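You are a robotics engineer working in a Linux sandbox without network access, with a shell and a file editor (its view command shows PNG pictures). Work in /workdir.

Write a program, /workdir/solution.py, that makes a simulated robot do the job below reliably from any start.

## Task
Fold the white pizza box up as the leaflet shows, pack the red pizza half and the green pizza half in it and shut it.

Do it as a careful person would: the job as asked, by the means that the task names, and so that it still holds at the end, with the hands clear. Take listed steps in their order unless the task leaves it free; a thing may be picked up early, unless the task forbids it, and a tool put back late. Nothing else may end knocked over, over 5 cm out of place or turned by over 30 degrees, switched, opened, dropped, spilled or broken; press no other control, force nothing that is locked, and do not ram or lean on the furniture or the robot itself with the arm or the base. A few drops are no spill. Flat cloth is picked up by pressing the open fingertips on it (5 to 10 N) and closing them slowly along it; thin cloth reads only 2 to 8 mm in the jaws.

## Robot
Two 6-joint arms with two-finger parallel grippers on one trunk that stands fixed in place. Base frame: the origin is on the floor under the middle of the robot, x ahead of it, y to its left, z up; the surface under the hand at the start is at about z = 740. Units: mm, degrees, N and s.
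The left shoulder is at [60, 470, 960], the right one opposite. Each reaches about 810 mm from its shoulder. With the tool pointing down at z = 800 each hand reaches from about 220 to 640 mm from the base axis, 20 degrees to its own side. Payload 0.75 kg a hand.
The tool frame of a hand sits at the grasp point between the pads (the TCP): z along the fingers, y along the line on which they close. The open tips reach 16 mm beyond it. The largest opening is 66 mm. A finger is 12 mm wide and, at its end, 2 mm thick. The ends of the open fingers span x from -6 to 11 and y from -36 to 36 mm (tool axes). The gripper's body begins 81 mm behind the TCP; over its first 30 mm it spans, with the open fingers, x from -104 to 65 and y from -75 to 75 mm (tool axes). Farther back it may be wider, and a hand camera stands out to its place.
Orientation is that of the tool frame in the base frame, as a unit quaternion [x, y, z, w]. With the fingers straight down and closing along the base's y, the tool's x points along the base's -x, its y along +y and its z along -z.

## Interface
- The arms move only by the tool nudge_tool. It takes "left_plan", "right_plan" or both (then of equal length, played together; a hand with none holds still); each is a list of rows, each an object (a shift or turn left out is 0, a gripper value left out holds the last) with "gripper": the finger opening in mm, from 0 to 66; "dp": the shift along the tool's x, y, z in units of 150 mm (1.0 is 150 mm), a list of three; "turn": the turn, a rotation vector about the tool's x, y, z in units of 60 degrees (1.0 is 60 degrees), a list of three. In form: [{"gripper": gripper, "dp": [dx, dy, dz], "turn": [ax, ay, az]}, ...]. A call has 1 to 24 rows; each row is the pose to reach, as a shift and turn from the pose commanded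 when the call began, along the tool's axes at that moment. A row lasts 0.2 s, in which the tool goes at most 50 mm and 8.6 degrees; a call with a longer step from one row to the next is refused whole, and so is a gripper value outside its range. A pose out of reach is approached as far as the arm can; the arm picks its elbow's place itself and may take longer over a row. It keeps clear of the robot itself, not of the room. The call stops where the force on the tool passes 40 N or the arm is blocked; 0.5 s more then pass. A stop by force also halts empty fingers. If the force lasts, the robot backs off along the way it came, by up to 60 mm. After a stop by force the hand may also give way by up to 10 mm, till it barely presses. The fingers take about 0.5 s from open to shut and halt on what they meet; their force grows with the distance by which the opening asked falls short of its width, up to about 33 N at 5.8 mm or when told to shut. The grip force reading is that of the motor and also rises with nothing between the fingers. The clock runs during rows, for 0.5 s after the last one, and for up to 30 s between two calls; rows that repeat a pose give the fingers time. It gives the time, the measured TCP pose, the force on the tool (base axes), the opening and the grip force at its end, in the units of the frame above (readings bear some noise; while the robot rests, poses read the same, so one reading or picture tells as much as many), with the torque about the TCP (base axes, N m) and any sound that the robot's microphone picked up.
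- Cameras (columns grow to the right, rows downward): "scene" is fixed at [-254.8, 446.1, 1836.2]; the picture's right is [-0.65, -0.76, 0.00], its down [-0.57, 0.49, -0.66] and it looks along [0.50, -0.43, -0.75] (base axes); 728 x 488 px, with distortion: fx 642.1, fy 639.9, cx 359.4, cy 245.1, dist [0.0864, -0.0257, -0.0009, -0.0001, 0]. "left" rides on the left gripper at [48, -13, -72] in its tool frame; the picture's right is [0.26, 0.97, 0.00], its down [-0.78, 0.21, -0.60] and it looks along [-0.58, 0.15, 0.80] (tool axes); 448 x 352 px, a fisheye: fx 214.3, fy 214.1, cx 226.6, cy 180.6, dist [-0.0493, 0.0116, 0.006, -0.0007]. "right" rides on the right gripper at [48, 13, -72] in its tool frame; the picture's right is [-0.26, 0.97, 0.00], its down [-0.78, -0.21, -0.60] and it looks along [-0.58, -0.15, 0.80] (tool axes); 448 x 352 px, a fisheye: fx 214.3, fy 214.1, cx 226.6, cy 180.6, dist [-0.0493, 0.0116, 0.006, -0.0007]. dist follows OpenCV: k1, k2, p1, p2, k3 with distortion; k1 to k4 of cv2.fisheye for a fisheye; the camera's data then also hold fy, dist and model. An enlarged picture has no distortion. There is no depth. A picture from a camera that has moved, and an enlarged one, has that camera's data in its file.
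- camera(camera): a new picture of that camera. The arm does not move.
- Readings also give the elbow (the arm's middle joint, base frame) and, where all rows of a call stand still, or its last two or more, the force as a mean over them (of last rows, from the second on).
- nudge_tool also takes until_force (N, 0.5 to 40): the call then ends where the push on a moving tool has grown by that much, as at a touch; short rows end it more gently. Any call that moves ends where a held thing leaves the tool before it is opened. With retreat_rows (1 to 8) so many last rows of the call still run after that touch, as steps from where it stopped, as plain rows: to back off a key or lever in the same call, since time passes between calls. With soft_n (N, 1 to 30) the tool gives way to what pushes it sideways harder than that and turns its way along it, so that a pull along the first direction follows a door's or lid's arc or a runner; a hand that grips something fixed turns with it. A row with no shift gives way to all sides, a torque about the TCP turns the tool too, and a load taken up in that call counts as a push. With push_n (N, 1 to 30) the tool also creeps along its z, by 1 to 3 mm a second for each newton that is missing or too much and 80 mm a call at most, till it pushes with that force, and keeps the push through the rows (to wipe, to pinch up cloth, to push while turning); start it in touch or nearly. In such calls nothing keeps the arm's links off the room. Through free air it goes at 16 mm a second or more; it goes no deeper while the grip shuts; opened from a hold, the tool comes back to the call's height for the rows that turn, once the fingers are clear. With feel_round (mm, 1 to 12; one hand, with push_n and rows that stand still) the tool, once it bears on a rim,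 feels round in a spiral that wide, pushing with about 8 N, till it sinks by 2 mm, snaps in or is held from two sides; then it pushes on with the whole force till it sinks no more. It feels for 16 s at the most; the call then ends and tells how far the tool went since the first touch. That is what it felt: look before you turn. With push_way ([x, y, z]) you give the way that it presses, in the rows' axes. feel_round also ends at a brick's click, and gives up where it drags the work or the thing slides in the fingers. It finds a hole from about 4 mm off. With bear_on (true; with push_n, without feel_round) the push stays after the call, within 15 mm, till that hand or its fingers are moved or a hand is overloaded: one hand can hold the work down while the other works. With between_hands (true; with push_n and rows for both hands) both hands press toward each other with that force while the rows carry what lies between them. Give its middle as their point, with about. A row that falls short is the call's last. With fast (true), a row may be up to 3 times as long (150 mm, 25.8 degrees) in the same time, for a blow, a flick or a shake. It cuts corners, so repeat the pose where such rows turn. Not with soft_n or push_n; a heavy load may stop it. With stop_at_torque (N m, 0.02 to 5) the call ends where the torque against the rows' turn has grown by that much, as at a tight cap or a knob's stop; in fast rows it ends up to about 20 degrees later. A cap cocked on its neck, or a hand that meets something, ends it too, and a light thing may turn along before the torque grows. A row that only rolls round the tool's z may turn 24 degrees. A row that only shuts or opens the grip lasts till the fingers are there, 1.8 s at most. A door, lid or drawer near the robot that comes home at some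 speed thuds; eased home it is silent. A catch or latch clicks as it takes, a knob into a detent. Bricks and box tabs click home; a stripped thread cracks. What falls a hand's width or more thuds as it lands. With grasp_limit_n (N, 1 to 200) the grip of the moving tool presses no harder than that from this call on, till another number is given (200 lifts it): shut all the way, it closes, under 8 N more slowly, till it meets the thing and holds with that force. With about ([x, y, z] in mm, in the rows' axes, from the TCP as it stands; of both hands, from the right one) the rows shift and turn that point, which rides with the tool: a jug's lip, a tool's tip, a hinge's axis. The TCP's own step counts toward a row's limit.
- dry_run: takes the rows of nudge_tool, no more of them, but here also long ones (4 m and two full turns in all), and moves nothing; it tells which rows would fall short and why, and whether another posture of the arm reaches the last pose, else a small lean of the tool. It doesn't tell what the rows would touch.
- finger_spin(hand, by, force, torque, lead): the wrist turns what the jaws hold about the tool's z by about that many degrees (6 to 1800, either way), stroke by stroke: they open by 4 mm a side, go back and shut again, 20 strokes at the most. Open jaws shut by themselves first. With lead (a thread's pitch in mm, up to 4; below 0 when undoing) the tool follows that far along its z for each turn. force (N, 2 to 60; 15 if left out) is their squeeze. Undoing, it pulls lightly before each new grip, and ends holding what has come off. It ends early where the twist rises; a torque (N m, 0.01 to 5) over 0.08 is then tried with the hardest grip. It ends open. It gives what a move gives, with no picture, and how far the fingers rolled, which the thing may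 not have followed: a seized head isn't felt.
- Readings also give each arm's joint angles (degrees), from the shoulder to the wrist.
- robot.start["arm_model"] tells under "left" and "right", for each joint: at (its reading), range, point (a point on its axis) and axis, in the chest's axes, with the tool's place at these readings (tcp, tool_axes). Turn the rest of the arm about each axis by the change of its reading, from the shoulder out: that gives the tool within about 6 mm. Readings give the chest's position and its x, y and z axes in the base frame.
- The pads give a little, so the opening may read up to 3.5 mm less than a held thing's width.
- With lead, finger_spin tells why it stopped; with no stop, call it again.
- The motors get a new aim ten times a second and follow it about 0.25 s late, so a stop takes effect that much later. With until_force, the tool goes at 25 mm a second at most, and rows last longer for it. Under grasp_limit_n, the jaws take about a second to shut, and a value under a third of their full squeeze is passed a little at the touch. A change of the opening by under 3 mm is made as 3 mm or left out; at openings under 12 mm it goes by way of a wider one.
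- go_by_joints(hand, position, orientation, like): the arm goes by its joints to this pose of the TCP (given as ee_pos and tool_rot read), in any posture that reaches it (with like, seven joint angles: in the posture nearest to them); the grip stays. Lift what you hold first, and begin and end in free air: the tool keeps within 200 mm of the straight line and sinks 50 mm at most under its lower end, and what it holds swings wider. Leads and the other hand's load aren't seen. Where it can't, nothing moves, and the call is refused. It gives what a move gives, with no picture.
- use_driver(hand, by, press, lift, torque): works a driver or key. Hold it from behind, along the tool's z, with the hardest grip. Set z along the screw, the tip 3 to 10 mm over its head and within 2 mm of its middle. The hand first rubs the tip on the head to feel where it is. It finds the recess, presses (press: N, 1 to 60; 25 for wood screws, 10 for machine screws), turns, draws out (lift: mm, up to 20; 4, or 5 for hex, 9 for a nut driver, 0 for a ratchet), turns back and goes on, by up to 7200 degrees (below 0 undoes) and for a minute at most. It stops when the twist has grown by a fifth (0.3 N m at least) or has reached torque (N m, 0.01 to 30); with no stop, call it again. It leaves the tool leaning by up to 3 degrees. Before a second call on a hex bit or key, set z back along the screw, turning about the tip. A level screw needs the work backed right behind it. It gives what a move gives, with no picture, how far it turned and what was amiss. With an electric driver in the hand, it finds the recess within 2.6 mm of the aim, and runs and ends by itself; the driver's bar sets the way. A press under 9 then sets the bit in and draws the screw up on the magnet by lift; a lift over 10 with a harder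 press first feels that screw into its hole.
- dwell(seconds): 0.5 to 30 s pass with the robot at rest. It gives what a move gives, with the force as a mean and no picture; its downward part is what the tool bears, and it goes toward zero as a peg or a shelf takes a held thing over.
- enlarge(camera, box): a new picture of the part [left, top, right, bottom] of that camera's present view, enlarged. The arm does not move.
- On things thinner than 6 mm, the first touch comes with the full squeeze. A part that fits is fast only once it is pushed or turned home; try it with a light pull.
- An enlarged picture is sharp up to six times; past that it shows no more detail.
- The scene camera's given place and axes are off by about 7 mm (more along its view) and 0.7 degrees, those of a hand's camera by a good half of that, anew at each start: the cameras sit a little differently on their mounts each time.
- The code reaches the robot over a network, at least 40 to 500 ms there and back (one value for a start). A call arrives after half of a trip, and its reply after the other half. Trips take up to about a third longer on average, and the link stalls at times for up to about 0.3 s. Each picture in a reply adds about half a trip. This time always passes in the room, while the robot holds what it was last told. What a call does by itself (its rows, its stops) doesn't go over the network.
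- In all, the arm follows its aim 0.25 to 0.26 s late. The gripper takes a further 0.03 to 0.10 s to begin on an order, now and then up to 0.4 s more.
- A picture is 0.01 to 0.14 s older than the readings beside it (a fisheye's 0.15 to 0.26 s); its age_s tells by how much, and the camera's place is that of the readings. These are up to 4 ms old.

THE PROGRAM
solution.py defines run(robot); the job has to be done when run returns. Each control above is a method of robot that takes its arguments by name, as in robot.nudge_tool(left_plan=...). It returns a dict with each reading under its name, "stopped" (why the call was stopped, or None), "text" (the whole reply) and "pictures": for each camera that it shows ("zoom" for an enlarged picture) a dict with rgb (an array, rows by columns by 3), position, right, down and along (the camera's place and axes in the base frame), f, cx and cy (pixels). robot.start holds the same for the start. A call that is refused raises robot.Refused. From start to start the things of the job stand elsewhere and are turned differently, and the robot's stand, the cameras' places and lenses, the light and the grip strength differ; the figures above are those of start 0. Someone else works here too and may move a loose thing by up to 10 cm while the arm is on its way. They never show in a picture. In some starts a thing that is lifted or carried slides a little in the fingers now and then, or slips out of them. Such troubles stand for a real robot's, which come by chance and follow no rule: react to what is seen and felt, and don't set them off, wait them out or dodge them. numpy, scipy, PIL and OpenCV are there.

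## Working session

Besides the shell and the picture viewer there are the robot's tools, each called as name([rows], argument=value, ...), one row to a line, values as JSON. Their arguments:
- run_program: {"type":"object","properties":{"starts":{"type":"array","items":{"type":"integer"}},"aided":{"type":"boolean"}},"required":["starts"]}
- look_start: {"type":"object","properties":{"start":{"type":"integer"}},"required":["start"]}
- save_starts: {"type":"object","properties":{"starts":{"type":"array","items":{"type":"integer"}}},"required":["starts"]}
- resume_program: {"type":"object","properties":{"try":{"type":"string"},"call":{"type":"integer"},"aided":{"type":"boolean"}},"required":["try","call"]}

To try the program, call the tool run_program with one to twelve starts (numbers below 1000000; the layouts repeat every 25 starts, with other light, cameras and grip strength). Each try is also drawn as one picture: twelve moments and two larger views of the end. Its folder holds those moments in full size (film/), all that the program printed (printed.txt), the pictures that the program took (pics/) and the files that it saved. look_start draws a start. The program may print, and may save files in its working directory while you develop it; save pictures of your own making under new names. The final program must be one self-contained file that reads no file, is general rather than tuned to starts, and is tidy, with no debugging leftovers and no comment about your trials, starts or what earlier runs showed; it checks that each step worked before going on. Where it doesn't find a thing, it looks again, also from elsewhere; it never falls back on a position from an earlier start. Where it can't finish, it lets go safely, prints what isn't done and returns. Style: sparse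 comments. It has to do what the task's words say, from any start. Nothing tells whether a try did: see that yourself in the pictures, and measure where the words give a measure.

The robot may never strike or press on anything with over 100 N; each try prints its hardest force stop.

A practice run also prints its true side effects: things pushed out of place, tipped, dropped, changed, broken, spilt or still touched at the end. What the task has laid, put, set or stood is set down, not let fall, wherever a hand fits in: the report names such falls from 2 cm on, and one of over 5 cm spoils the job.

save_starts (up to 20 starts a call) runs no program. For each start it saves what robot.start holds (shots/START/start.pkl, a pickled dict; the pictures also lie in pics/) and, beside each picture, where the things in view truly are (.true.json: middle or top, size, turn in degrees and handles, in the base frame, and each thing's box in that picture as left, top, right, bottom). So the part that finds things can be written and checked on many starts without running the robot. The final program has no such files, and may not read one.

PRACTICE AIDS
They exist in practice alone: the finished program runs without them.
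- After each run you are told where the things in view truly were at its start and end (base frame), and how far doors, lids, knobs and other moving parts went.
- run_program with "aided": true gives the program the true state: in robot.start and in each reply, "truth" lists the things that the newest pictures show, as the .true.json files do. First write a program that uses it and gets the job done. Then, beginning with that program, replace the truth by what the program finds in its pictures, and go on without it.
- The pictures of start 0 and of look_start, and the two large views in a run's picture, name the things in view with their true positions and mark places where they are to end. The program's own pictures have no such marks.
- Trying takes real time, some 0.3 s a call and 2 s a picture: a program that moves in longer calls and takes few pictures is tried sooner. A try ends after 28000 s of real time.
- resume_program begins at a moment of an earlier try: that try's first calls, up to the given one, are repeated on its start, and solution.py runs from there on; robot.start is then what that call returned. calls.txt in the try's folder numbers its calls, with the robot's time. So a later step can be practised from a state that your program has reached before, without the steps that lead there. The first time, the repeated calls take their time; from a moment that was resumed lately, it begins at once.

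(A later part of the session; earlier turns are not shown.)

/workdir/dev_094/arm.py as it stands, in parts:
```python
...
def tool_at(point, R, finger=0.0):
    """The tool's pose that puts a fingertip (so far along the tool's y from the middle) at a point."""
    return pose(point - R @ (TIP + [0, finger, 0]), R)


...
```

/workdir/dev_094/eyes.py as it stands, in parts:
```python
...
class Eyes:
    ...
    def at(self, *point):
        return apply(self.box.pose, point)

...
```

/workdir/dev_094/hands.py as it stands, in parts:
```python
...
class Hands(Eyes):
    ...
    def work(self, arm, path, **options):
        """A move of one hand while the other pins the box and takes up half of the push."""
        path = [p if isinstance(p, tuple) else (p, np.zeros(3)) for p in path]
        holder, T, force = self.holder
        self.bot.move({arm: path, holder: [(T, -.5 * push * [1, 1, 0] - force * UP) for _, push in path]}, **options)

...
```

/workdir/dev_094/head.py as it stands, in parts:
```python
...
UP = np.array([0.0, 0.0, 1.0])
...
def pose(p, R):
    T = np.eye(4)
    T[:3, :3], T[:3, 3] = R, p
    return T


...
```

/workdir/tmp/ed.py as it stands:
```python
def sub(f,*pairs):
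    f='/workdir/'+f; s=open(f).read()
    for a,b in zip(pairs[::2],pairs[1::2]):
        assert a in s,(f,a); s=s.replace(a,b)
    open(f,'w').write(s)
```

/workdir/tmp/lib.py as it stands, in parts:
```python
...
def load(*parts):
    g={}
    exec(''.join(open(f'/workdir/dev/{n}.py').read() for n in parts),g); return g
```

View /workdir/tmp/m.png

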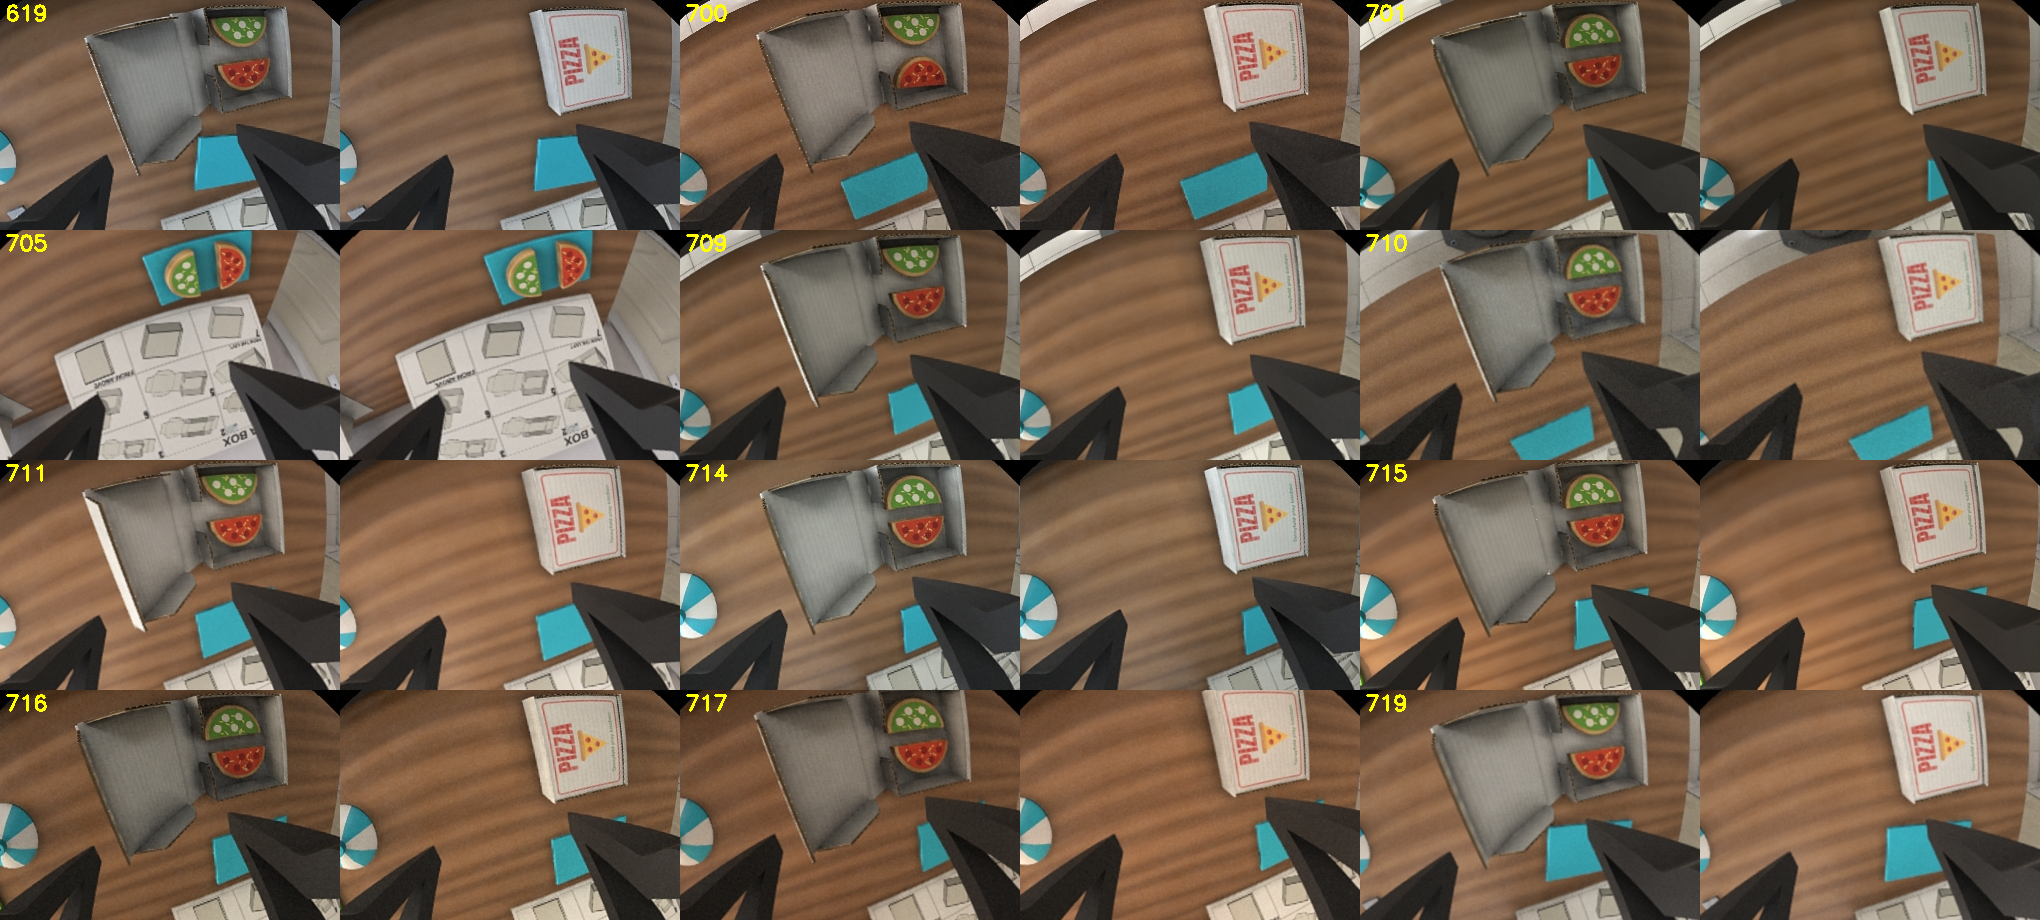

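View /workdir/runs/094_start705/film.png

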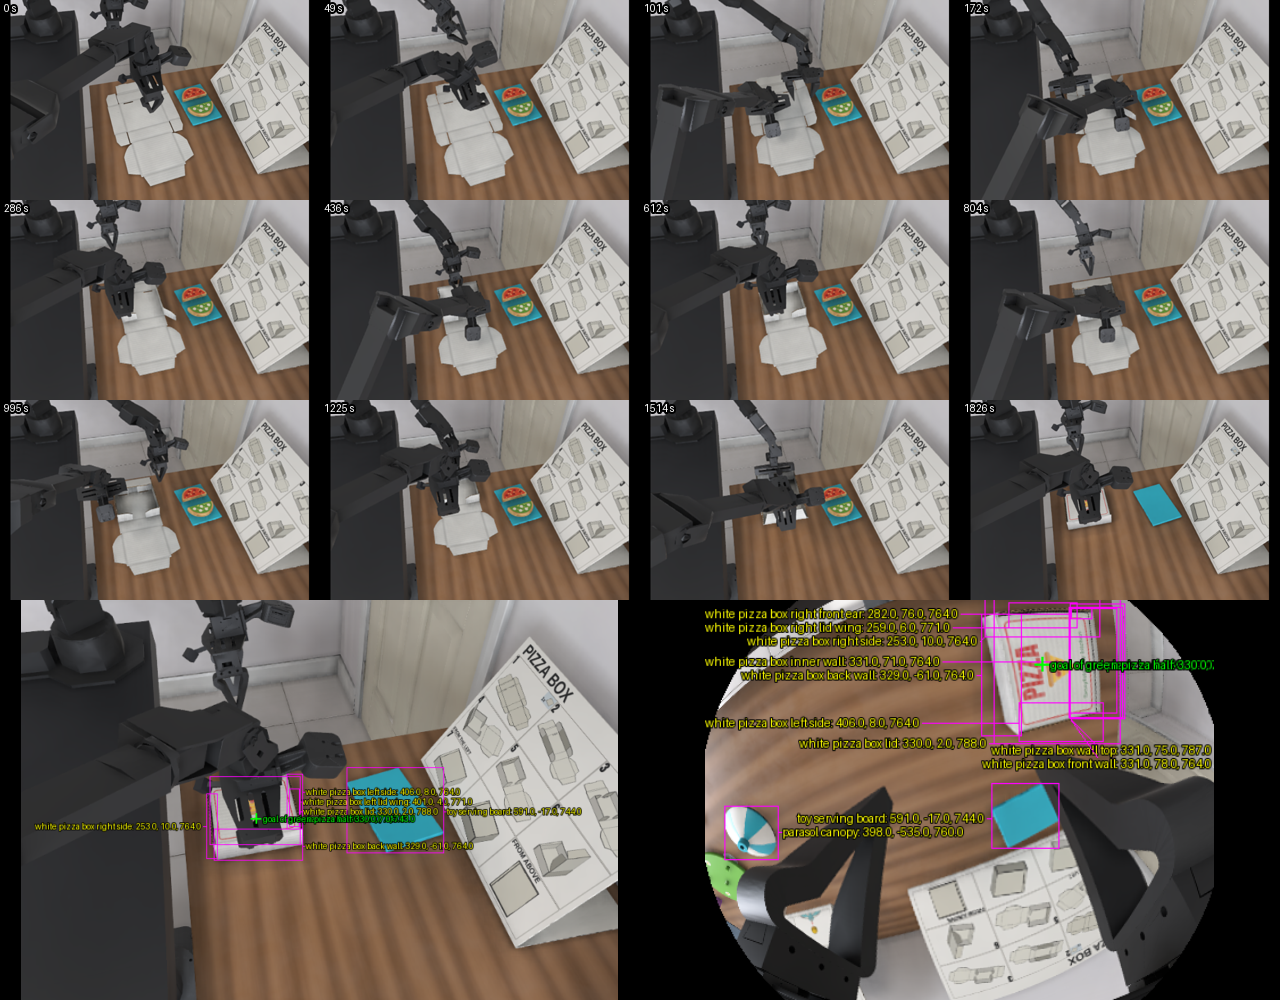

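```bash
cd /workdir && python3 - <<'E'
import glob,cv2,numpy as np,json,os
r='runs/094_start705'
P=sorted(glob.glob(r+'/pics/*_right.png'),key=lambda f:int(os.path.basename(f).split('_')[0]))
ims=[]
for f in P:
    d=json.load(open(f[:-3]+'json')); n=int(os.path.basename(f).split('_')[0])
    if 1020<d['position'][2]<1050 and (n>250):
        im=cv2.resize(cv2.imread(f)[:150,215:385],None,fx=1.6,fy=1.6); cv2.putText(im,str(n),(5,20),0,.7,(0,255,255),2); ims.append(im)
print(len(ims)); ims=ims[:26]+ims[-2:]
ims+=[ims[0]*0]*(-len(ims)%7)
cv2.imwrite('tmp/m.png',np.vstack([np.hstack(ims[k:k+7]) for k in range(0,len(ims),7)]))
E
sed -n '/def fold_front/,/def fold_wing/p' dev/job.py
```

```text
36
    def fold_front(self):
        box, arm = self.box, self.left
        self.tries['top'] = 0
        self.square()
        (self.catch_front if box.angles['top'] + box.angles['inner'] > 65 else self.roll_front)()
        self.work(arm, [self.on_inner(88, 148, 4, 36, 1, 45)], grip={arm: 36}, step=3, rest=2)
        # The tabs drag on the base: squeeze low and lift a little till both walls meet.
        R = facing(box, (8, -4), (-1, 0))
        try:
            for width, lift in [(27, 0)] + [(0, lift) for lift in (3, 6, 9, 12, 12, 15, 15, 18, 18, 18)]:
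                T = tool_at(self.at(0, 70.5 - (width or arm.width - 3) / 2, 9), R)
                self.work(arm, [(T, lift * UP)], grip={arm: width}, step=3, rest=4)
                if arm.width < 9.3:
                    break
            T = tool_at(self.at(0, 66, 9), R)
            if 6 < arm.width < 13:
                # With a light grip the fingers slide down the walls and take the tabs along into their slots.
                self.work(arm, [T], rest=3, grasp_limit_n=10)
                self.work(arm, [(T, -12 * UP), (shifted(T, -5 * UP), -22 * UP)], step=3, rest=5)
            self.work(arm, [arm.goal], rest=1)
        finally:
            self.bot.move({arm: arm.goal}, {arm: 66}, rest=4, grasp_limit_n=200)
        self.work(arm, [shifted(T, 60 * UP)])

    def press_front(self):
        """Presses the wall's top down: in the middle, and over each tab if they have not both clicked."""
        arm, x = self.left, (-35, 0, 35)[self.tries['top'] % 3]
        T = tip_at(self.at(x, 62, 48), facing(self.box, (5, 0), (0, 1)))
        self.hover({arm: T}, {arm: 0})
        self.confirm(arm)
        self.bot.reach({arm: shifted(T, 10 * UP)})
        self.bot.move({arm: [T, (T, -24 * UP)]}, step=4, rest=5)
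        self.bot.move({arm: T}, step=8)

    def fold_wing(self, name):
```

View /workdir/tmp/m.png

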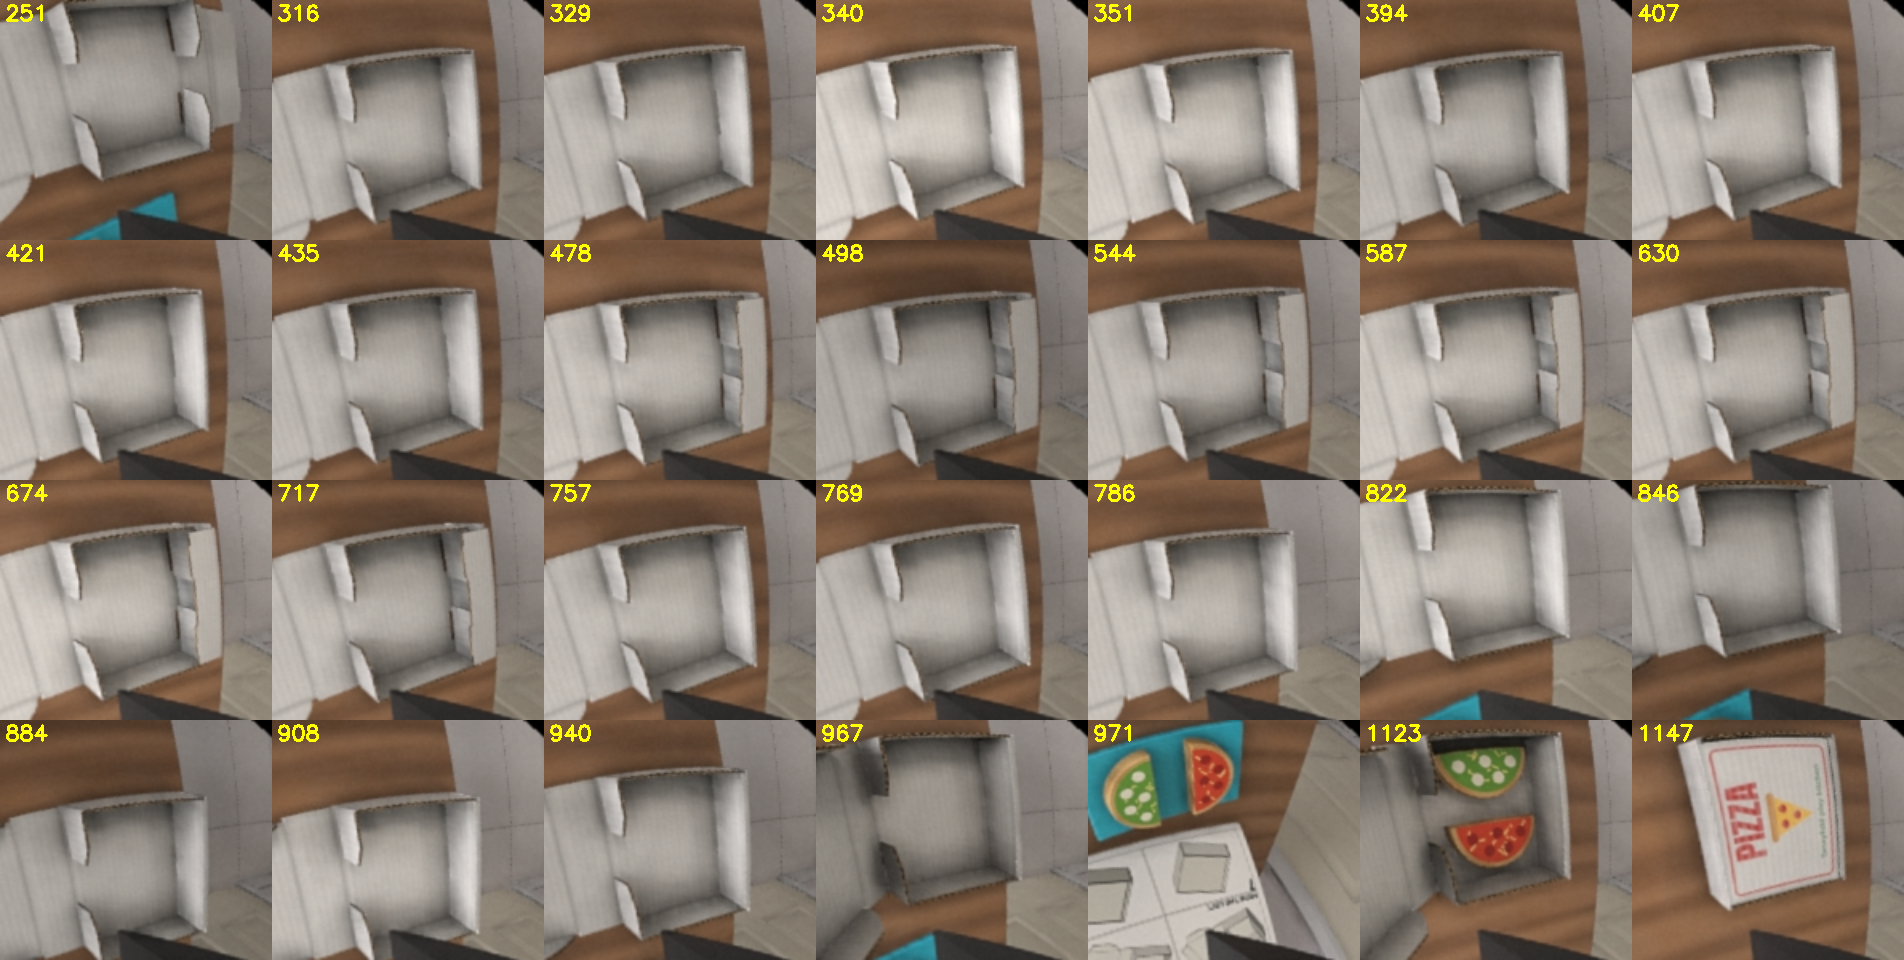

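```bash
cd /workdir; ./mk "STOP='top'"; sed -n 1,40p tmp/log.py
```

```text
"""log.py RUN [step ...]: the moves of a run, tips in the box frame"""
import sys,pickle,glob,re,numpy as np
np.set_printoptions(precision=1,suppress=True,linewidth=250)
L=pickle.load(open(glob.glob(f'/workdir/runs/{sys.argv[1]}*/log.pkl')[0],'rb'))
args=sys.argv[2:]; rng=[a for a in args if re.match(r'\d+-\d+',a)]; steps=[a for a in args if a not in rng and a[0]!='-']
lo,hi=map(int,rng[0].split('-')) if rng else (0,1e9)
prev={}
for e in L:
    if e['name']!='nudge_tool' or (steps and e['now'] not in steps) or not lo<=e['n']<=hi: continue
    s=f"{e['n']} {e['where'].split('<')[0]:14}"
    for h,a in e.get('arms',{}).items():
        if '-'+('l' if h=='left' else 'r') in args: continue
        R,p=e['box'][:3,:3],e['box'][:3,3]
        f=lambda v:' '.join('%.0f'%x for x in v)
        s+=f" | {h[0]} tip {f((a['tip']-p)@R)} err {f((a['tip']-a['goal'])@R)} P {f(a['push']@R)} F {f(a['force']@R)} w{a['width']:.0f}"
        if '-q' in args: s+=f" q5 {a['q'][4]:.0f} lag {a['aimq']-a['q']-a['sag']}"
    if 'truth' in e and 'box' in e:
        T,A=e['truth']; d=(T[:3,3]-e['box'][:3,3])@e['box'][:3,:3]; ch={k:v for k,v in A.items() if abs(v-prev.get(k,v))>1.5}; prev.update({k:v for k,v in A.items() if k in ch or k not in prev})
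        s+=' || %.0f %.0f '%tuple(d[:2])+' '.join(f'{k}={v:.0f}' for k,v in ch.items())
    extra=[l for l in e['text'].split('\n') if not re.match(r'(clock|left_|right_|chest|left joints|right joints)',l)]
    print(s,*[x[:400 if '-t' in args else 60] for x in extra])
```

run_program(starts=[705], aided=true)

```text
start 705: the program ran to its end; ended at 522 s after 304 calls; force stops 0; side effects: none; picture: runs/095_start705/film.png
truly, at the start (base frame, mm): white pizza box middle [385.0, -11.0, 741.0], turned -175.0 degrees; red pizza half middle [587.0, 28.0, 756.0], turned 97.0 degrees; white pizza box inside top [386.0, -13.0, 743.0], turned -175.0 degrees; green pizza half middle [598.0, -61.0, 756.0], turned -83.0 degrees; white pizza box lid middle [400.0, -189.0, 741.0], turned to -0.0 degrees (shut 90.0, open 0.0); white pizza box inner wall middle [374.0, 132.0, 741.0], turned to 0.0 degrees (shut 90.0, open 0.0); white pizza box back wall middle [393.0, -102.0, 741.0], turned to -0.0 degrees (shut 90.0, open 0.0); white pizza box wall top middle [376.0, 106.0, 741.0], turned to -0.0 degrees (shut 90.0, open 0.0); white pizza box right lid wing middle [311.0, -198.0, 741.0], turned to 0.0 degrees (shut 90.0, open 0.0); white pizza box right front ear middle [279.0, 75.0, 741.0], turned to -0.0 degrees (shut 90.0, open 0.0); white pizza box front wall middle [378.0, 81.0, 741.0], turned to -0.0 degrees (shut 90.0, open 0.0); white pizza box right back ear middle [294.0, -110.0, 741.0], turned to 0.0 degrees (shut 90.0, open 0.0); white pizza box lid flap middle [406.0, -270.0, 741.0], turned to 0.0 degrees (shut 90.0, open 0.0); white pizza box left lid wing middle [489.0, -184.0, 741.0], turned to 0.0 degrees (shut 90.0, open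 0.0); white pizza box left back ear middle [491.0, -94.0, 741.0], turned to 0.0 degrees (shut 90.0, open 0.0); white pizza box left front ear middle [477.0, 91.0, 741.0], turned to -0.0 degrees (shut 90.0, open 0.0)
truly, at the end (base frame, mm): white pizza box middle [378.0, 27.0, 742.0], turned -180.0 degrees; red pizza half middle [587.0, 28.0, 756.0], turned 97.0 degrees; white pizza box inside top [378.0, 25.0, 743.0], turned -180.0 degrees; green pizza half middle [598.0, -61.0, 756.0], turned -83.0 degrees; white pizza box wall top middle [377.0, 93.0, 788.0], turned to 70.4 degrees (shut 90.0, open 0.0); white pizza box inner wall middle [377.0, 88.0, 767.0], turned to 106.6 degrees (shut 90.0, open 0.0); white pizza box front wall middle [377.0, 96.0, 764.0], turned to 89.6 degrees (shut 90.0, open 0.0); white pizza box right side middle [302.0, 26.0, 764.0], turned to 91.6 degrees (shut 90.0, open 0.0); white pizza box lid middle [379.0, -152.0, 741.0], turned to 0.0 degrees (shut 90.0, open 0.0); white pizza box right lid wing middle [290.0, -155.0, 742.0], turned to 0.1 degrees (shut 90.0, open 0.0); white pizza box right back ear middle [328.0, -39.0, 763.0], turned to 90.5 degrees (shut 90.0, open 0.0); white pizza box back wall middle [378.0, -65.0, 742.0], turned to -0.0 degrees (shut 90.0, open 0.0); white pizza box lid flap middle [379.0, -234.0, 742.0], turned to 0.0 degrees (shut 90.0, open 0.0); white pizza box left side middle [453.0, 27.0, 764.0], turned to 91.9 degrees (shut 90.0, open 0.0); white pizza box left back ear middle [428.0, -40.0, 763.0], turned to 86.4 degrees (shut 90.0, open 0.0); white pizza box left lid wing middle [468.0, -154.0, 742.0], turned to 0.1 degrees (shut 90.0, open 0.0)
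truly, parts that move: white pizza box lid turns from 90 (shut) to 0 (open) degrees: -0 at the start, -0.1 to 0.2 on the way, 0 at the end; white pizza box inner wall turns from 90 (shut) to 0 (open) degrees: 0 at the start, 0 to 108.5 on the way, 106.6 at the end; white pizza box back wall turns from 90 (shut) to 0 (open) degrees: -0 at the start, -0.2 to 1.9 on the way, -0 at the end; white pizza box wall top turns from 90 (shut) to 0 (open) degrees: -0 at the start, -0 to 98.8 on the way, 70.4 at the end; white pizza box right lid wing turns from 90 (shut) to 0 (open) degrees: 0 at the start, 0 to 0.1 on the way, 0.1 at the end; white pizza box right front ear turns from 90 (shut) to 0 (open) degrees: -0 at the start, -64.9 to 156.5 on the way, 89.6 at the end; white pizza box front wall turns from 90 (shut) to 0 (open) degrees: -0 at the start, -0 to 89.8 on the way, 89.6 at the end; white pizza box right back ear turns from 90 (shut) to 0 (open) degrees: 0 at the start, -64.9 to 154.9 on the way, 90.5 at the end
first [-5. -3.  1.] gauge [1. 2. 1.] box 385 -10 6 near 372 edge 200 board 524 (524)
5 place  ; 8 sideL =94 fearL=-41 bearL=-41 ; 11 sideR =93 fearR=-34 bearR=-36 ; 13 place  ; 16 bearR =92 ; 19 fearR =91 ; 22 bearL sideL=85 =89 ; 25 fearL =91 ;    stop 267 fold_front:1577 row 3 (left hand): the held thing left the tool; the co
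29 front =91 top=91 inner=91 fearR=80 c0  !top:70>91 inner:108>91 fearR:90>80; 31 top =90 c0  !top:70>90 inner:107>91 fearR:90>81;
```

```bash
cd /workdir && python3 tmp/log.py 095 262-304 -r | cut -c1-170; python3 - <<'E'
import pickle,glob,re,numpy as np
for f in sorted(glob.glob('/workdir/runs/0[89]*/log.pkl')):
    L=[e for e in pickle.load(open(f,'rb')) if e['now']=='front' and e['where'].startswith('fold_front') and 'arms' in e]
    if not L: continue
    out=[]
    for e in L[2:14]:
        a=e['arms']['left']; ff=float(re.search(r'left_finger_force: ([\d.-]+)',e['text'])[1])
        if a['width']>60: break
        out.append('%.1f/%.0f%s'%(a['width'],ff,'*'*e['text'].count('click')))
    print(f.split('/')[-2][4:].replace('start',''),*out)
E
```

```text
262 roll_front:1549 | l tip 1 66 18 err 1 3 -1 P -0 2 -3 F -4 6 7 w66 || 3 0 
263 roll_front:1551 | l tip 1 62 26 err 1 2 1 P -0 0 -1 F -5 6 5 w56 || 3 0 inner=21
264 roll_front:1551 | l tip 1 56 26 err 1 1 1 P -0 1 -1 F -5 8 5 w47 || 3 0 inner=24
265 roll_front:1551 | l tip 1 52 21 err 1 -1 4 P 0 1 -1 F -4 8 6 w41 || 3 0 inner=30
266 fold_front:1571 | l tip 2 54 12 err 2 -1 3 P 0 1 -1 F -4 8 5 w35 || 3 0 inner=45 fearR=90
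267 fold_front:1577 stopped in row 3 (left hand): the held thing left the tool; 
268 fold_front:1577 | l tip 2 57 10 err 2 -0 1 P 0 0 0 F -3 6 4 w28 || 3 0 inner=55
269 fold_front:1577 | l tip 2 59 10 err 2 1 1 P 0 0 3 F 5 -4 -4 w22 || 3 0 inner=65 top=95
270 fold_front:1577 | l tip 2 59 10 err 2 -2 1 P 0 0 6 F 6 -7 -7 w21 || 3 0 inner=70 top=91
271 fold_front:1577 | l tip 2 61 11 err 2 -1 2 P 0 0 9 F 4 -3 -8 w19 || 3 0 inner=78 top=86
272 fold_front:1577 | l tip 2 61 12 err 2 -1 3 P 0 0 12 F 6 -6 -10 w18 || 3 0 inner=83 top=82
273 fold_front:1577 | l tip 2 61 12 err 2 -2 3 P 0 0 12 F 7 -7 -10 w18 || 3 0 inner=85
274 fold_front:1577 | l tip 3 61 13 err 3 -2 4 P 0 0 15 F 3 -4 -11 w17 || 3 0 inner=89 top=78
275 fold_front:1577 | l tip 3 62 14 err 3 -1 5 P 0 0 15 F 3 -1 -6 w15 || 3 0 inner=96 top=75
276 fold_front:1577 | l tip 3 63 15 err 3 -1 6 P 0 0 18 F 7 -7 -13 w12 || 4 0 front=89 inner=103 top=71 back=2
277 fold_front:1577 | l tip 4 64 14 err 4 -2 5 P 0 0 18 F 4 -1 -8 w12 || 4 0 
278 fold_front:1577 | l tip 4 64 14 err 4 -2 5 P 0 0 18 F 6 -5 -9 w10 || 4 0 inner=108
279 fold_front:1583 | l tip 3 66 10 err 3 -0 1 P 0 0 0 F 2 -2 3 w10 || 4 0 back=0 bearL=86
280 fold_front:1584 | l tip 1 65 2 err 1 -1 -2 P 0 0 -22 F 3 -3 28 w11 || 3 1 
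281 fold_front:1585 | l tip 1 66 3 err 1 0 -1 P 0 0 0 F 3 -2 -6 w10 || 3 1 
282 fold_front:1587 | l tip -1 67 3 err -1 1 -1 P 0 0 0 F 7 -8 -3 w66 || 3 1 
283 fold_front:1588 | l tip -1 68 64 err -1 2 -5 P 0 0 0 F -1 1 -5 w66 || 3 1 
284 release:1197   | l tip 0 66 67 err 0 -0 -2 P 0 0 0 F 2 -4 -4 w66 || 3 0 
285 hover:1035     | l tip -1 67 121 err -1 1 -5 P 0 0 0 F -0 1 -4 w66 || 3 0 
286 hover:1036     | l tip -40 80 213 err -1 -0 -2 P 0 0 0 F 6 -8 0 w66 || 3 0 
287 withdraw:1048  | l tip -41 80 214 err -1 -0 -1 P 0 0 0 F 6 -9 1 w66 || 3 0 
290 withdraw:1053  | l tip -40 81 213 err -0 1 -2 P 0 0 0 F 5 -5 -0 w66 || 3 0 
293 hover:1036     | l tip 0 63 76 err -0 1 1 P 0 0 0 F -4 6 1 w0 || 2 -1 
295 press_front:1596 | l tip 1 63 60 err 0 1 2 P 0 0 0 F -5 7 2 w0 || 2 -1 
296 press_front:1596 | l tip 2 63 58 err 1 1 -0 P 0 0 0 F -5 9 2 w0 || 2 -1 
297 press_front:1596 | l tip -0 62 58 err -1 0 -0 P 0 0 0 F -5 8 1 w0 || 2 -1 
298 press_front:1597 | l tip 1 61 49 err -0 -1 1 P 0 0 -24 F 2 -3 30 w0 || 2 -1 
299 press_front:1598 | l tip 1 61 49 err -0 -1 1 P 0 0 0 F -0 -1 -0 w0 || 2 0 
300 hover:1035     | l tip -1 61 72 err -1 -1 -3 P 0 0 0 F 6 -7 -3 w0 || 2 0 
301 hover:1036     | l tip -37 79 213 err -0 -1 -2 P 0 0 0 F 7 -8 0 w0 || 2 0 
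302 withdraw:1048  | l tip -38 80 214 err -0 0 -1 P 0 0 0 F 5 -7 0 w66 || 2 0 
314 20.6/29 8.8/25 9.1/12 9.4/10** 9.4/10
315 8.5/33 9.1/12 9.6/10** 9.3/9
316 13.6/31 8.6/34 9.0/11 9.8/10** 9.6/10
318 21.2/22 19.2/22 16.3/16 10.0/20 9.0/18 9.2/10 9.5/9** 9.4/9
320 20.4/24 17.7/23 8.7/26 9.0/10 9.9/8** 9.6/8
321 21.8/23 20.8/20 18.9/21 16.6/16 16.6/15 12.8/24 9.9/22 9.3/19 9.3/20 9.3/20 9.3/9 9.6/8**
405 0.0/19 0.0/19
409 19.8/28 9.4/33 8.6/32 9.1/12 9.5/10** 9.4/9
410 20.8/25 17.5/21 8.6/25 9.2/10 9.9/8** 9.2/8
411 20.1/28 9.5/26 8.8/23 8.8/24 9.9/8** 9.5/7
415 20.8/24 17.8/23 16.2/19 11.8/25 9.9/19 9.0/28 9.1/11 9.6/11** 9.4/10
416 20.6/30 9.5/31 8.7/28 9.2/11 9.7/10** 9.4/9
417 19.2/27 9.3/32 8.7/30 9.0/11 9.6/9** 9.3/8
422 17.6/28 15.5/20 8.6/31 9.0/12 9.7/10** 9.4/9
424 21.3/25 19.4/20 9.5/21 8.7/19 9.1/10 9.5/9** 9.1/9
600 20.8/21 17.7/20 14.3/22 9.0/24 9.3/10 9.6/9** 9.3/9
603 18.2/24 9.5/31 8.7/28 9.1/10 9.7/9** 9.5/8
614 8.5/33 9.2/11 9.5/10** 9.4/10
618 20.3/21 17.1/18 9.6/23 8.7/21 9.3/11 9.6/8** 9.3/9
620 8.5/33 9.2/12 9.5/10** 9.5/10
621 8.5/33 9.2/12 9.9/8** 9.5/7
623 20.4/25 8.6/28 9.1/11 9.6/9** 9.4/8
705 22.0/21 21.1/19 19.3/19 18.2/17 17.6/16 16.6/14 14.8/23 12.2/20 11.9/19 10.4/16 10.3/10 10.8/11
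```

```bash
cd /workdir && python3 - <<'E'
import sys; sys.path.insert(0,'tmp')
from ed import sub
sub('dev/job.py','''            for width, lift in [(27, 0)] + [(0, lift) for lift in (3, 6, 9, 12, 12, 15, 15, 18, 18, 18)]:
                T = tool_at(self.at(0, 70.5 - (width or arm.width - 3) / 2, 9), R)
                self.work(arm, [(T, lift * UP)], grip={arm: width}, step=3, rest=4)
''','''            for width, lift in [(27, 0)] + [(0, lift) for lift in (3, 6, 9, 12) + (12, 15, 18, 18) * 5]:
                T = tool_at(self.at(0, 70.5 - (width or arm.width - 3) / 2, 9), R)
                pull = lift * UP + max(0, lift - 6) / 2 * box.pose[:3, 1]
                self.work(arm, [(T, pull)], grip={arm: width}, step=3, rest=4)
''')
E
./mk @095_start705/25 "STOP='top'"
```

```text
095_start705 call 230 clock 392.0 [['230', '392.4', 's', 'camera']]
```

resume_program(try="095_start705", call=230, aided=true)

```text
start 705: the program ran to its end; ended at 514 s after 70 calls; force stops 0; side effects: none; picture: runs/096_start705/film.png
truly, at the start (base frame, mm): white pizza box middle [385.0, -11.0, 741.0], turned -175.0 degrees; red pizza half middle [587.0, 28.0, 756.0], turned 97.0 degrees; white pizza box inside top [386.0, -13.0, 743.0], turned -175.0 degrees; green pizza half middle [598.0, -61.0, 756.0], turned -83.0 degrees; white pizza box lid middle [400.0, -189.0, 741.0], turned to -0.0 degrees (shut 90.0, open 0.0); white pizza box inner wall middle [374.0, 132.0, 741.0], turned to 0.0 degrees (shut 90.0, open 0.0); white pizza box back wall middle [393.0, -102.0, 741.0], turned to -0.0 degrees (shut 90.0, open 0.0); white pizza box wall top middle [376.0, 106.0, 741.0], turned to -0.0 degrees (shut 90.0, open 0.0); white pizza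 box right lid wing middle [311.0, -198.0, 741.0], turned to 0.0 degrees (shut 90.0, open 0.0); white pizza box right front ear middle [279.0, 75.0, 741.0], turned to -0.0 degrees (shut 90.0, open 0.0); white pizza box front wall middle [378.0, 81.0, 741.0], turned to -0.0 degrees (shut 90.0, open 0.0); white pizza box right back ear middle [294.0, -110.0, 741.0], turned to 0.0 degrees (shut 90.0, open 0.0); white pizza box lid flap middle [406.0, -270.0, 741.0], turned to 0.0 degrees (shut 90.0, open 0.0); white pizza box left lid wing middle [489.0, -184.0, 741.0], turned to 0.0 degrees (shut 90.0, open 0.0); white pizza box left back ear middle [491.0, -94.0, 741.0], turned to 0.0 degrees (shut 90.0, open 0.0); white pizza box left front ear middle [477.0, 91.0, 741.0], turned to -0.0 degrees (shut 90.0, open 0.0)
truly, at the end (base frame, mm): white pizza box middle [378.0, 27.0, 742.0], turned -180.0 degrees; red pizza half middle [587.0, 28.0, 756.0], turned 97.0 degrees; white pizza box inside top [378.0, 25.0, 743.0], turned -180.0 degrees; green pizza half middle [598.0, -61.0, 756.0], turned -83.0 degrees; white pizza box wall top middle [378.0, 93.0, 786.0], turned to 91.0 degrees (shut 90.0, open 0.0); white pizza box front wall middle [378.0, 96.0, 764.0], turned to 89.4 degrees (shut 90.0, open 0.0); white pizza box inner wall middle [378.0, 89.0, 764.0], turned to 88.1 degrees (shut 90.0, open 0.0); white pizza box right side middle [302.0, 26.0, 764.0], turned to 91.6 degrees (shut 90.0, open 0.0); white pizza box lid middle [378.0, -152.0, 742.0], turned to 0.1 degrees (shut 90.0, open 0.0); white pizza box right lid wing middle [289.0, -155.0, 742.0], turned to 0.1 degrees (shut 90.0, open 0.0); white pizza box right back ear middle [328.0, -39.0,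 763.0], turned to 90.5 degrees (shut 90.0, open 0.0); white pizza box back wall middle [378.0, -65.0, 742.0], turned to -0.0 degrees (shut 90.0, open 0.0); white pizza box lid flap middle [378.0, -234.0, 742.0], turned to 0.0 degrees (shut 90.0, open 0.0); white pizza box left side middle [454.0, 27.0, 764.0], turned to 91.5 degrees (shut 90.0, open 0.0); white pizza box left back ear middle [429.0, -40.0, 763.0], turned to 87.5 degrees (shut 90.0, open 0.0); white pizza box left lid wing middle [467.0, -154.0, 742.0], turned to 0.1 degrees (shut 90.0, open 0.0)
truly, parts that move: white pizza box lid turns from 90 (shut) to 0 (open) degrees: -0 at the start, -0 to 0.2 on the way, 0.1 at the end; white pizza box inner wall turns from 90 (shut) to 0 (open) degrees: 0 at the start, 0 to 110 on the way, 88.1 at the end; white pizza box back wall turns from 90 (shut) to 0 (open) degrees: -0 at the start, -0.2 to 1.2 on the way, -0 at the end; white pizza box wall top turns from 90 (shut) to 0 (open) degrees: -0 at the start, -0 to 98.6 on the way, 91 at the end; white pizza box right lid wing turns from 90 (shut) to 0 (open) degrees: 0 at the start, 0 to 0.1 on the way, 0.1 at the end; white pizza box right front ear turns from 90 (shut) to 0 (open) degrees: -0 at the start, -64.9 to 156.5 on the way, 89.6 at the end; white pizza box front wall turns from 90 (shut) to 0 (open) degrees: -0 at the start, -0 to 90 on the way, 89.4 at the end; white pizza box right back ear turns from 90 (shut) to 0 (open) degrees: 0 at the start, -64.9 to 154.9 on the way, 90.5 at the end
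resume 25 392.0 392.4
   stop 267 fold_front:1578 row 3 (left hand): the held thing left the tool; the co
29 front =90 top=90 inner=90 c2  !top:80>90 inner:98>90; 31 top =90 c2 ;
```

```bash
cd /workdir && python3 tmp/log.py 096 266-300 front -r | grep -v hover | cut -c1-150
```

```text
266 fold_front:1571 | l tip 3 53 13 err 3 -2 4 P 0 1 -1 F -4 7 6 w35 || 3 0 
267 fold_front:1578 stopped in row 3 (left hand): the held thing left the tool; 
268 fold_front:1578 | l tip 3 57 11 err 3 0 2 P 0 0 0 F 2 -1 5 w27 || 3 0 inner=55
269 fold_front:1578 | l tip 3 59 10 err 3 1 1 P 0 0 3 F 4 -4 -2 w22 || 3 0 inner=65 top=94
270 fold_front:1578 | l tip 3 59 10 err 3 -2 1 P 0 0 6 F 7 -9 -8 w21 || 3 0 inner=70 top=91
271 fold_front:1578 | l tip 3 61 11 err 3 -1 2 P -0 1 9 F 6 -10 -9 w19 || 3 0 inner=78 top=86
272 fold_front:1578 | l tip 3 61 12 err 3 -1 3 P -0 3 12 F 6 -10 -10 w18 || 3 0 inner=86 top=81
273 fold_front:1578 | l tip 3 63 11 err 3 -1 2 P -0 3 12 F 4 -6 -4 w14 || 3 -1 inner=97 top=74
274 fold_front:1578 | l tip 4 65 13 err 4 -0 4 P -0 4 15 F 5 -9 -12 w10 || 3 -1 inner=108 front=90 top=70
275 fold_front:1578 | l tip 4 65 14 err 4 -2 5 P -0 6 18 F 6 -13 -13 w9 || 4 -1 inner=110
276 fold_front:1584 | l tip 3 65 11 err 3 -1 2 P 0 0 0 F 0 0 4 w9 || 3 0 
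277 fold_front:1585 | l tip 1 66 2 err 1 -0 -2 P 0 0 -22 F 1 1 27 w10 || 3 0 inner=100 top=81 heard: click, click
278 fold_front:1586 | l tip 1 66 3 err 1 0 -1 P 0 0 0 F 1 -0 -5 w9 || 3 0 
279 fold_front:1588 | l tip 0 67 3 err 0 1 -1 P 0 0 0 F 3 -5 -3 w66 || 3 0 
280 fold_front:1589 | l tip -1 67 64 err -1 1 -5 P 0 0 0 F -0 1 -4 w66 || 3 0 
281 release:1197   | l tip 0 68 65 err 0 2 -4 P 0 0 0 F 0 1 -5 w66 || 3 0 
284 withdraw:1048  | l tip -40 79 214 err 0 -1 -1 P 0 0 0 F 5 -8 1 w66 || 3 0 
287 withdraw:1053  | l tip -40 80 216 err -0 -0 1 P 0 0 0 F 6 -8 0 w66 || 3 0 
```

```bash
cd /workdir; python3 - <<'E'
import glob,cv2,numpy as np,json,os
r='runs/094_start700'
P=sorted(glob.glob(r+'/pics/*.png'),key=lambda f:int(os.path.basename(f).split('_')[0]))
ims=[]
for f in P:
    d=json.load(open(f[:-3]+'json')); n=int(os.path.basename(f).split('_')[0])
    if n>480 and (d['position'][2]<960 and d['position'][0]>400 or 'right' in f and d['along'][0]>.85):
        im=cv2.imread(f)[:260,40:410]; cv2.putText(im,os.path.basename(f)[:5],(5,20),0,.7,(0,255,255),2); ims.append(im)
print(len(ims)); ims=ims[:10]
ims+=[ims[0]*0]*(-len(ims)%5)
cv2.imwrite('tmp/m.png',np.vstack([np.hstack(ims[k:k+5]) for k in range(0,len(ims),5)]))
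E
```

```text
11
```

View /workdir/tmp/m.png

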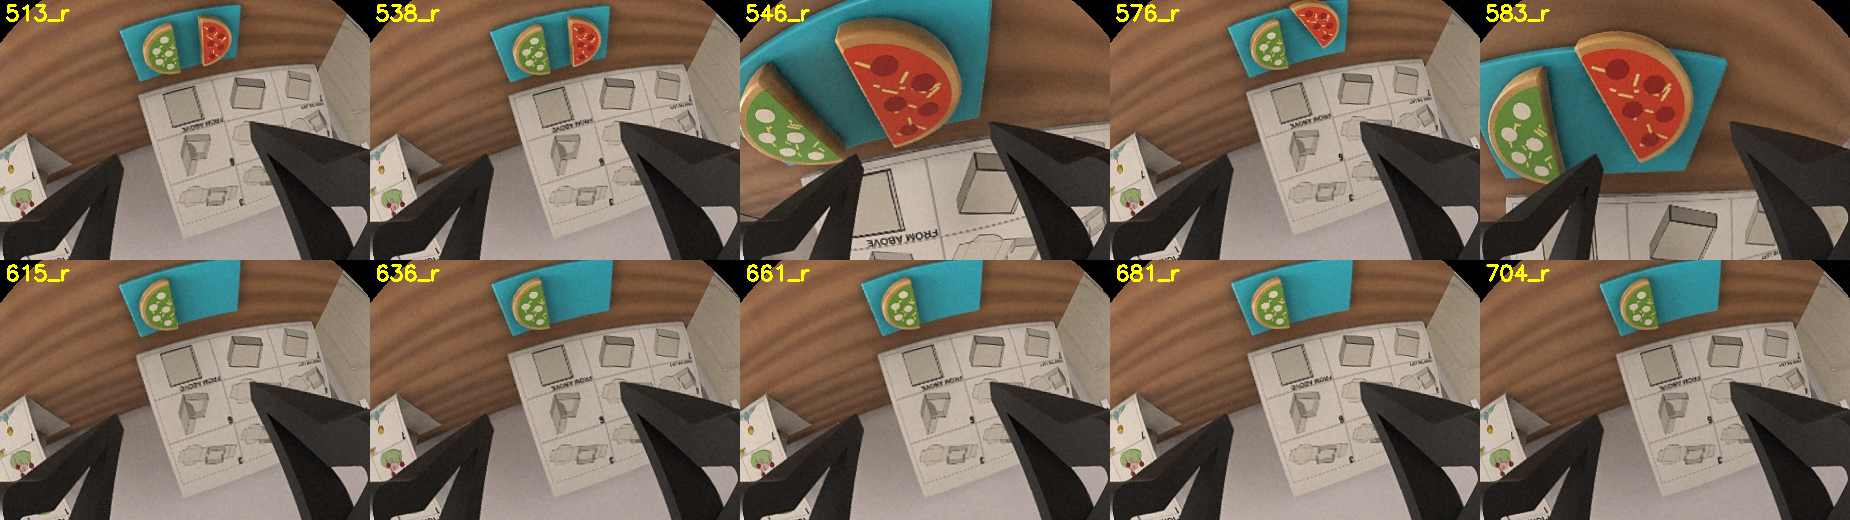

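```bash
cd /workdir && python3 - <<'E'
import glob,cv2,numpy as np,json,os
r='runs/094_start700'
P=sorted(glob.glob(r+'/pics/*.png'),key=lambda f:int(os.path.basename(f).split('_')[0]))
ims=[]
for f in P:
    d=json.load(open(f[:-3]+'json')); n=int(os.path.basename(f).split('_')[0])
    if 584<n<735 and (d['position'][2]<960 or 'right' in f and d['along'][0]<.85):
        im=cv2.imread(f)[:260,40:410]; cv2.putText(im,os.path.basename(f)[:5],(5,20),0,.7,(0,255,255),2); ims.append(im)
print(len(ims)); ims=ims[:10]
ims+=[ims[0]*0]*(-len(ims)%5)
cv2.imwrite('tmp/m.png',np.vstack([np.hstack(ims[k:k+5]) for k in range(0,len(ims),5)]))
E
```

```text
13
```

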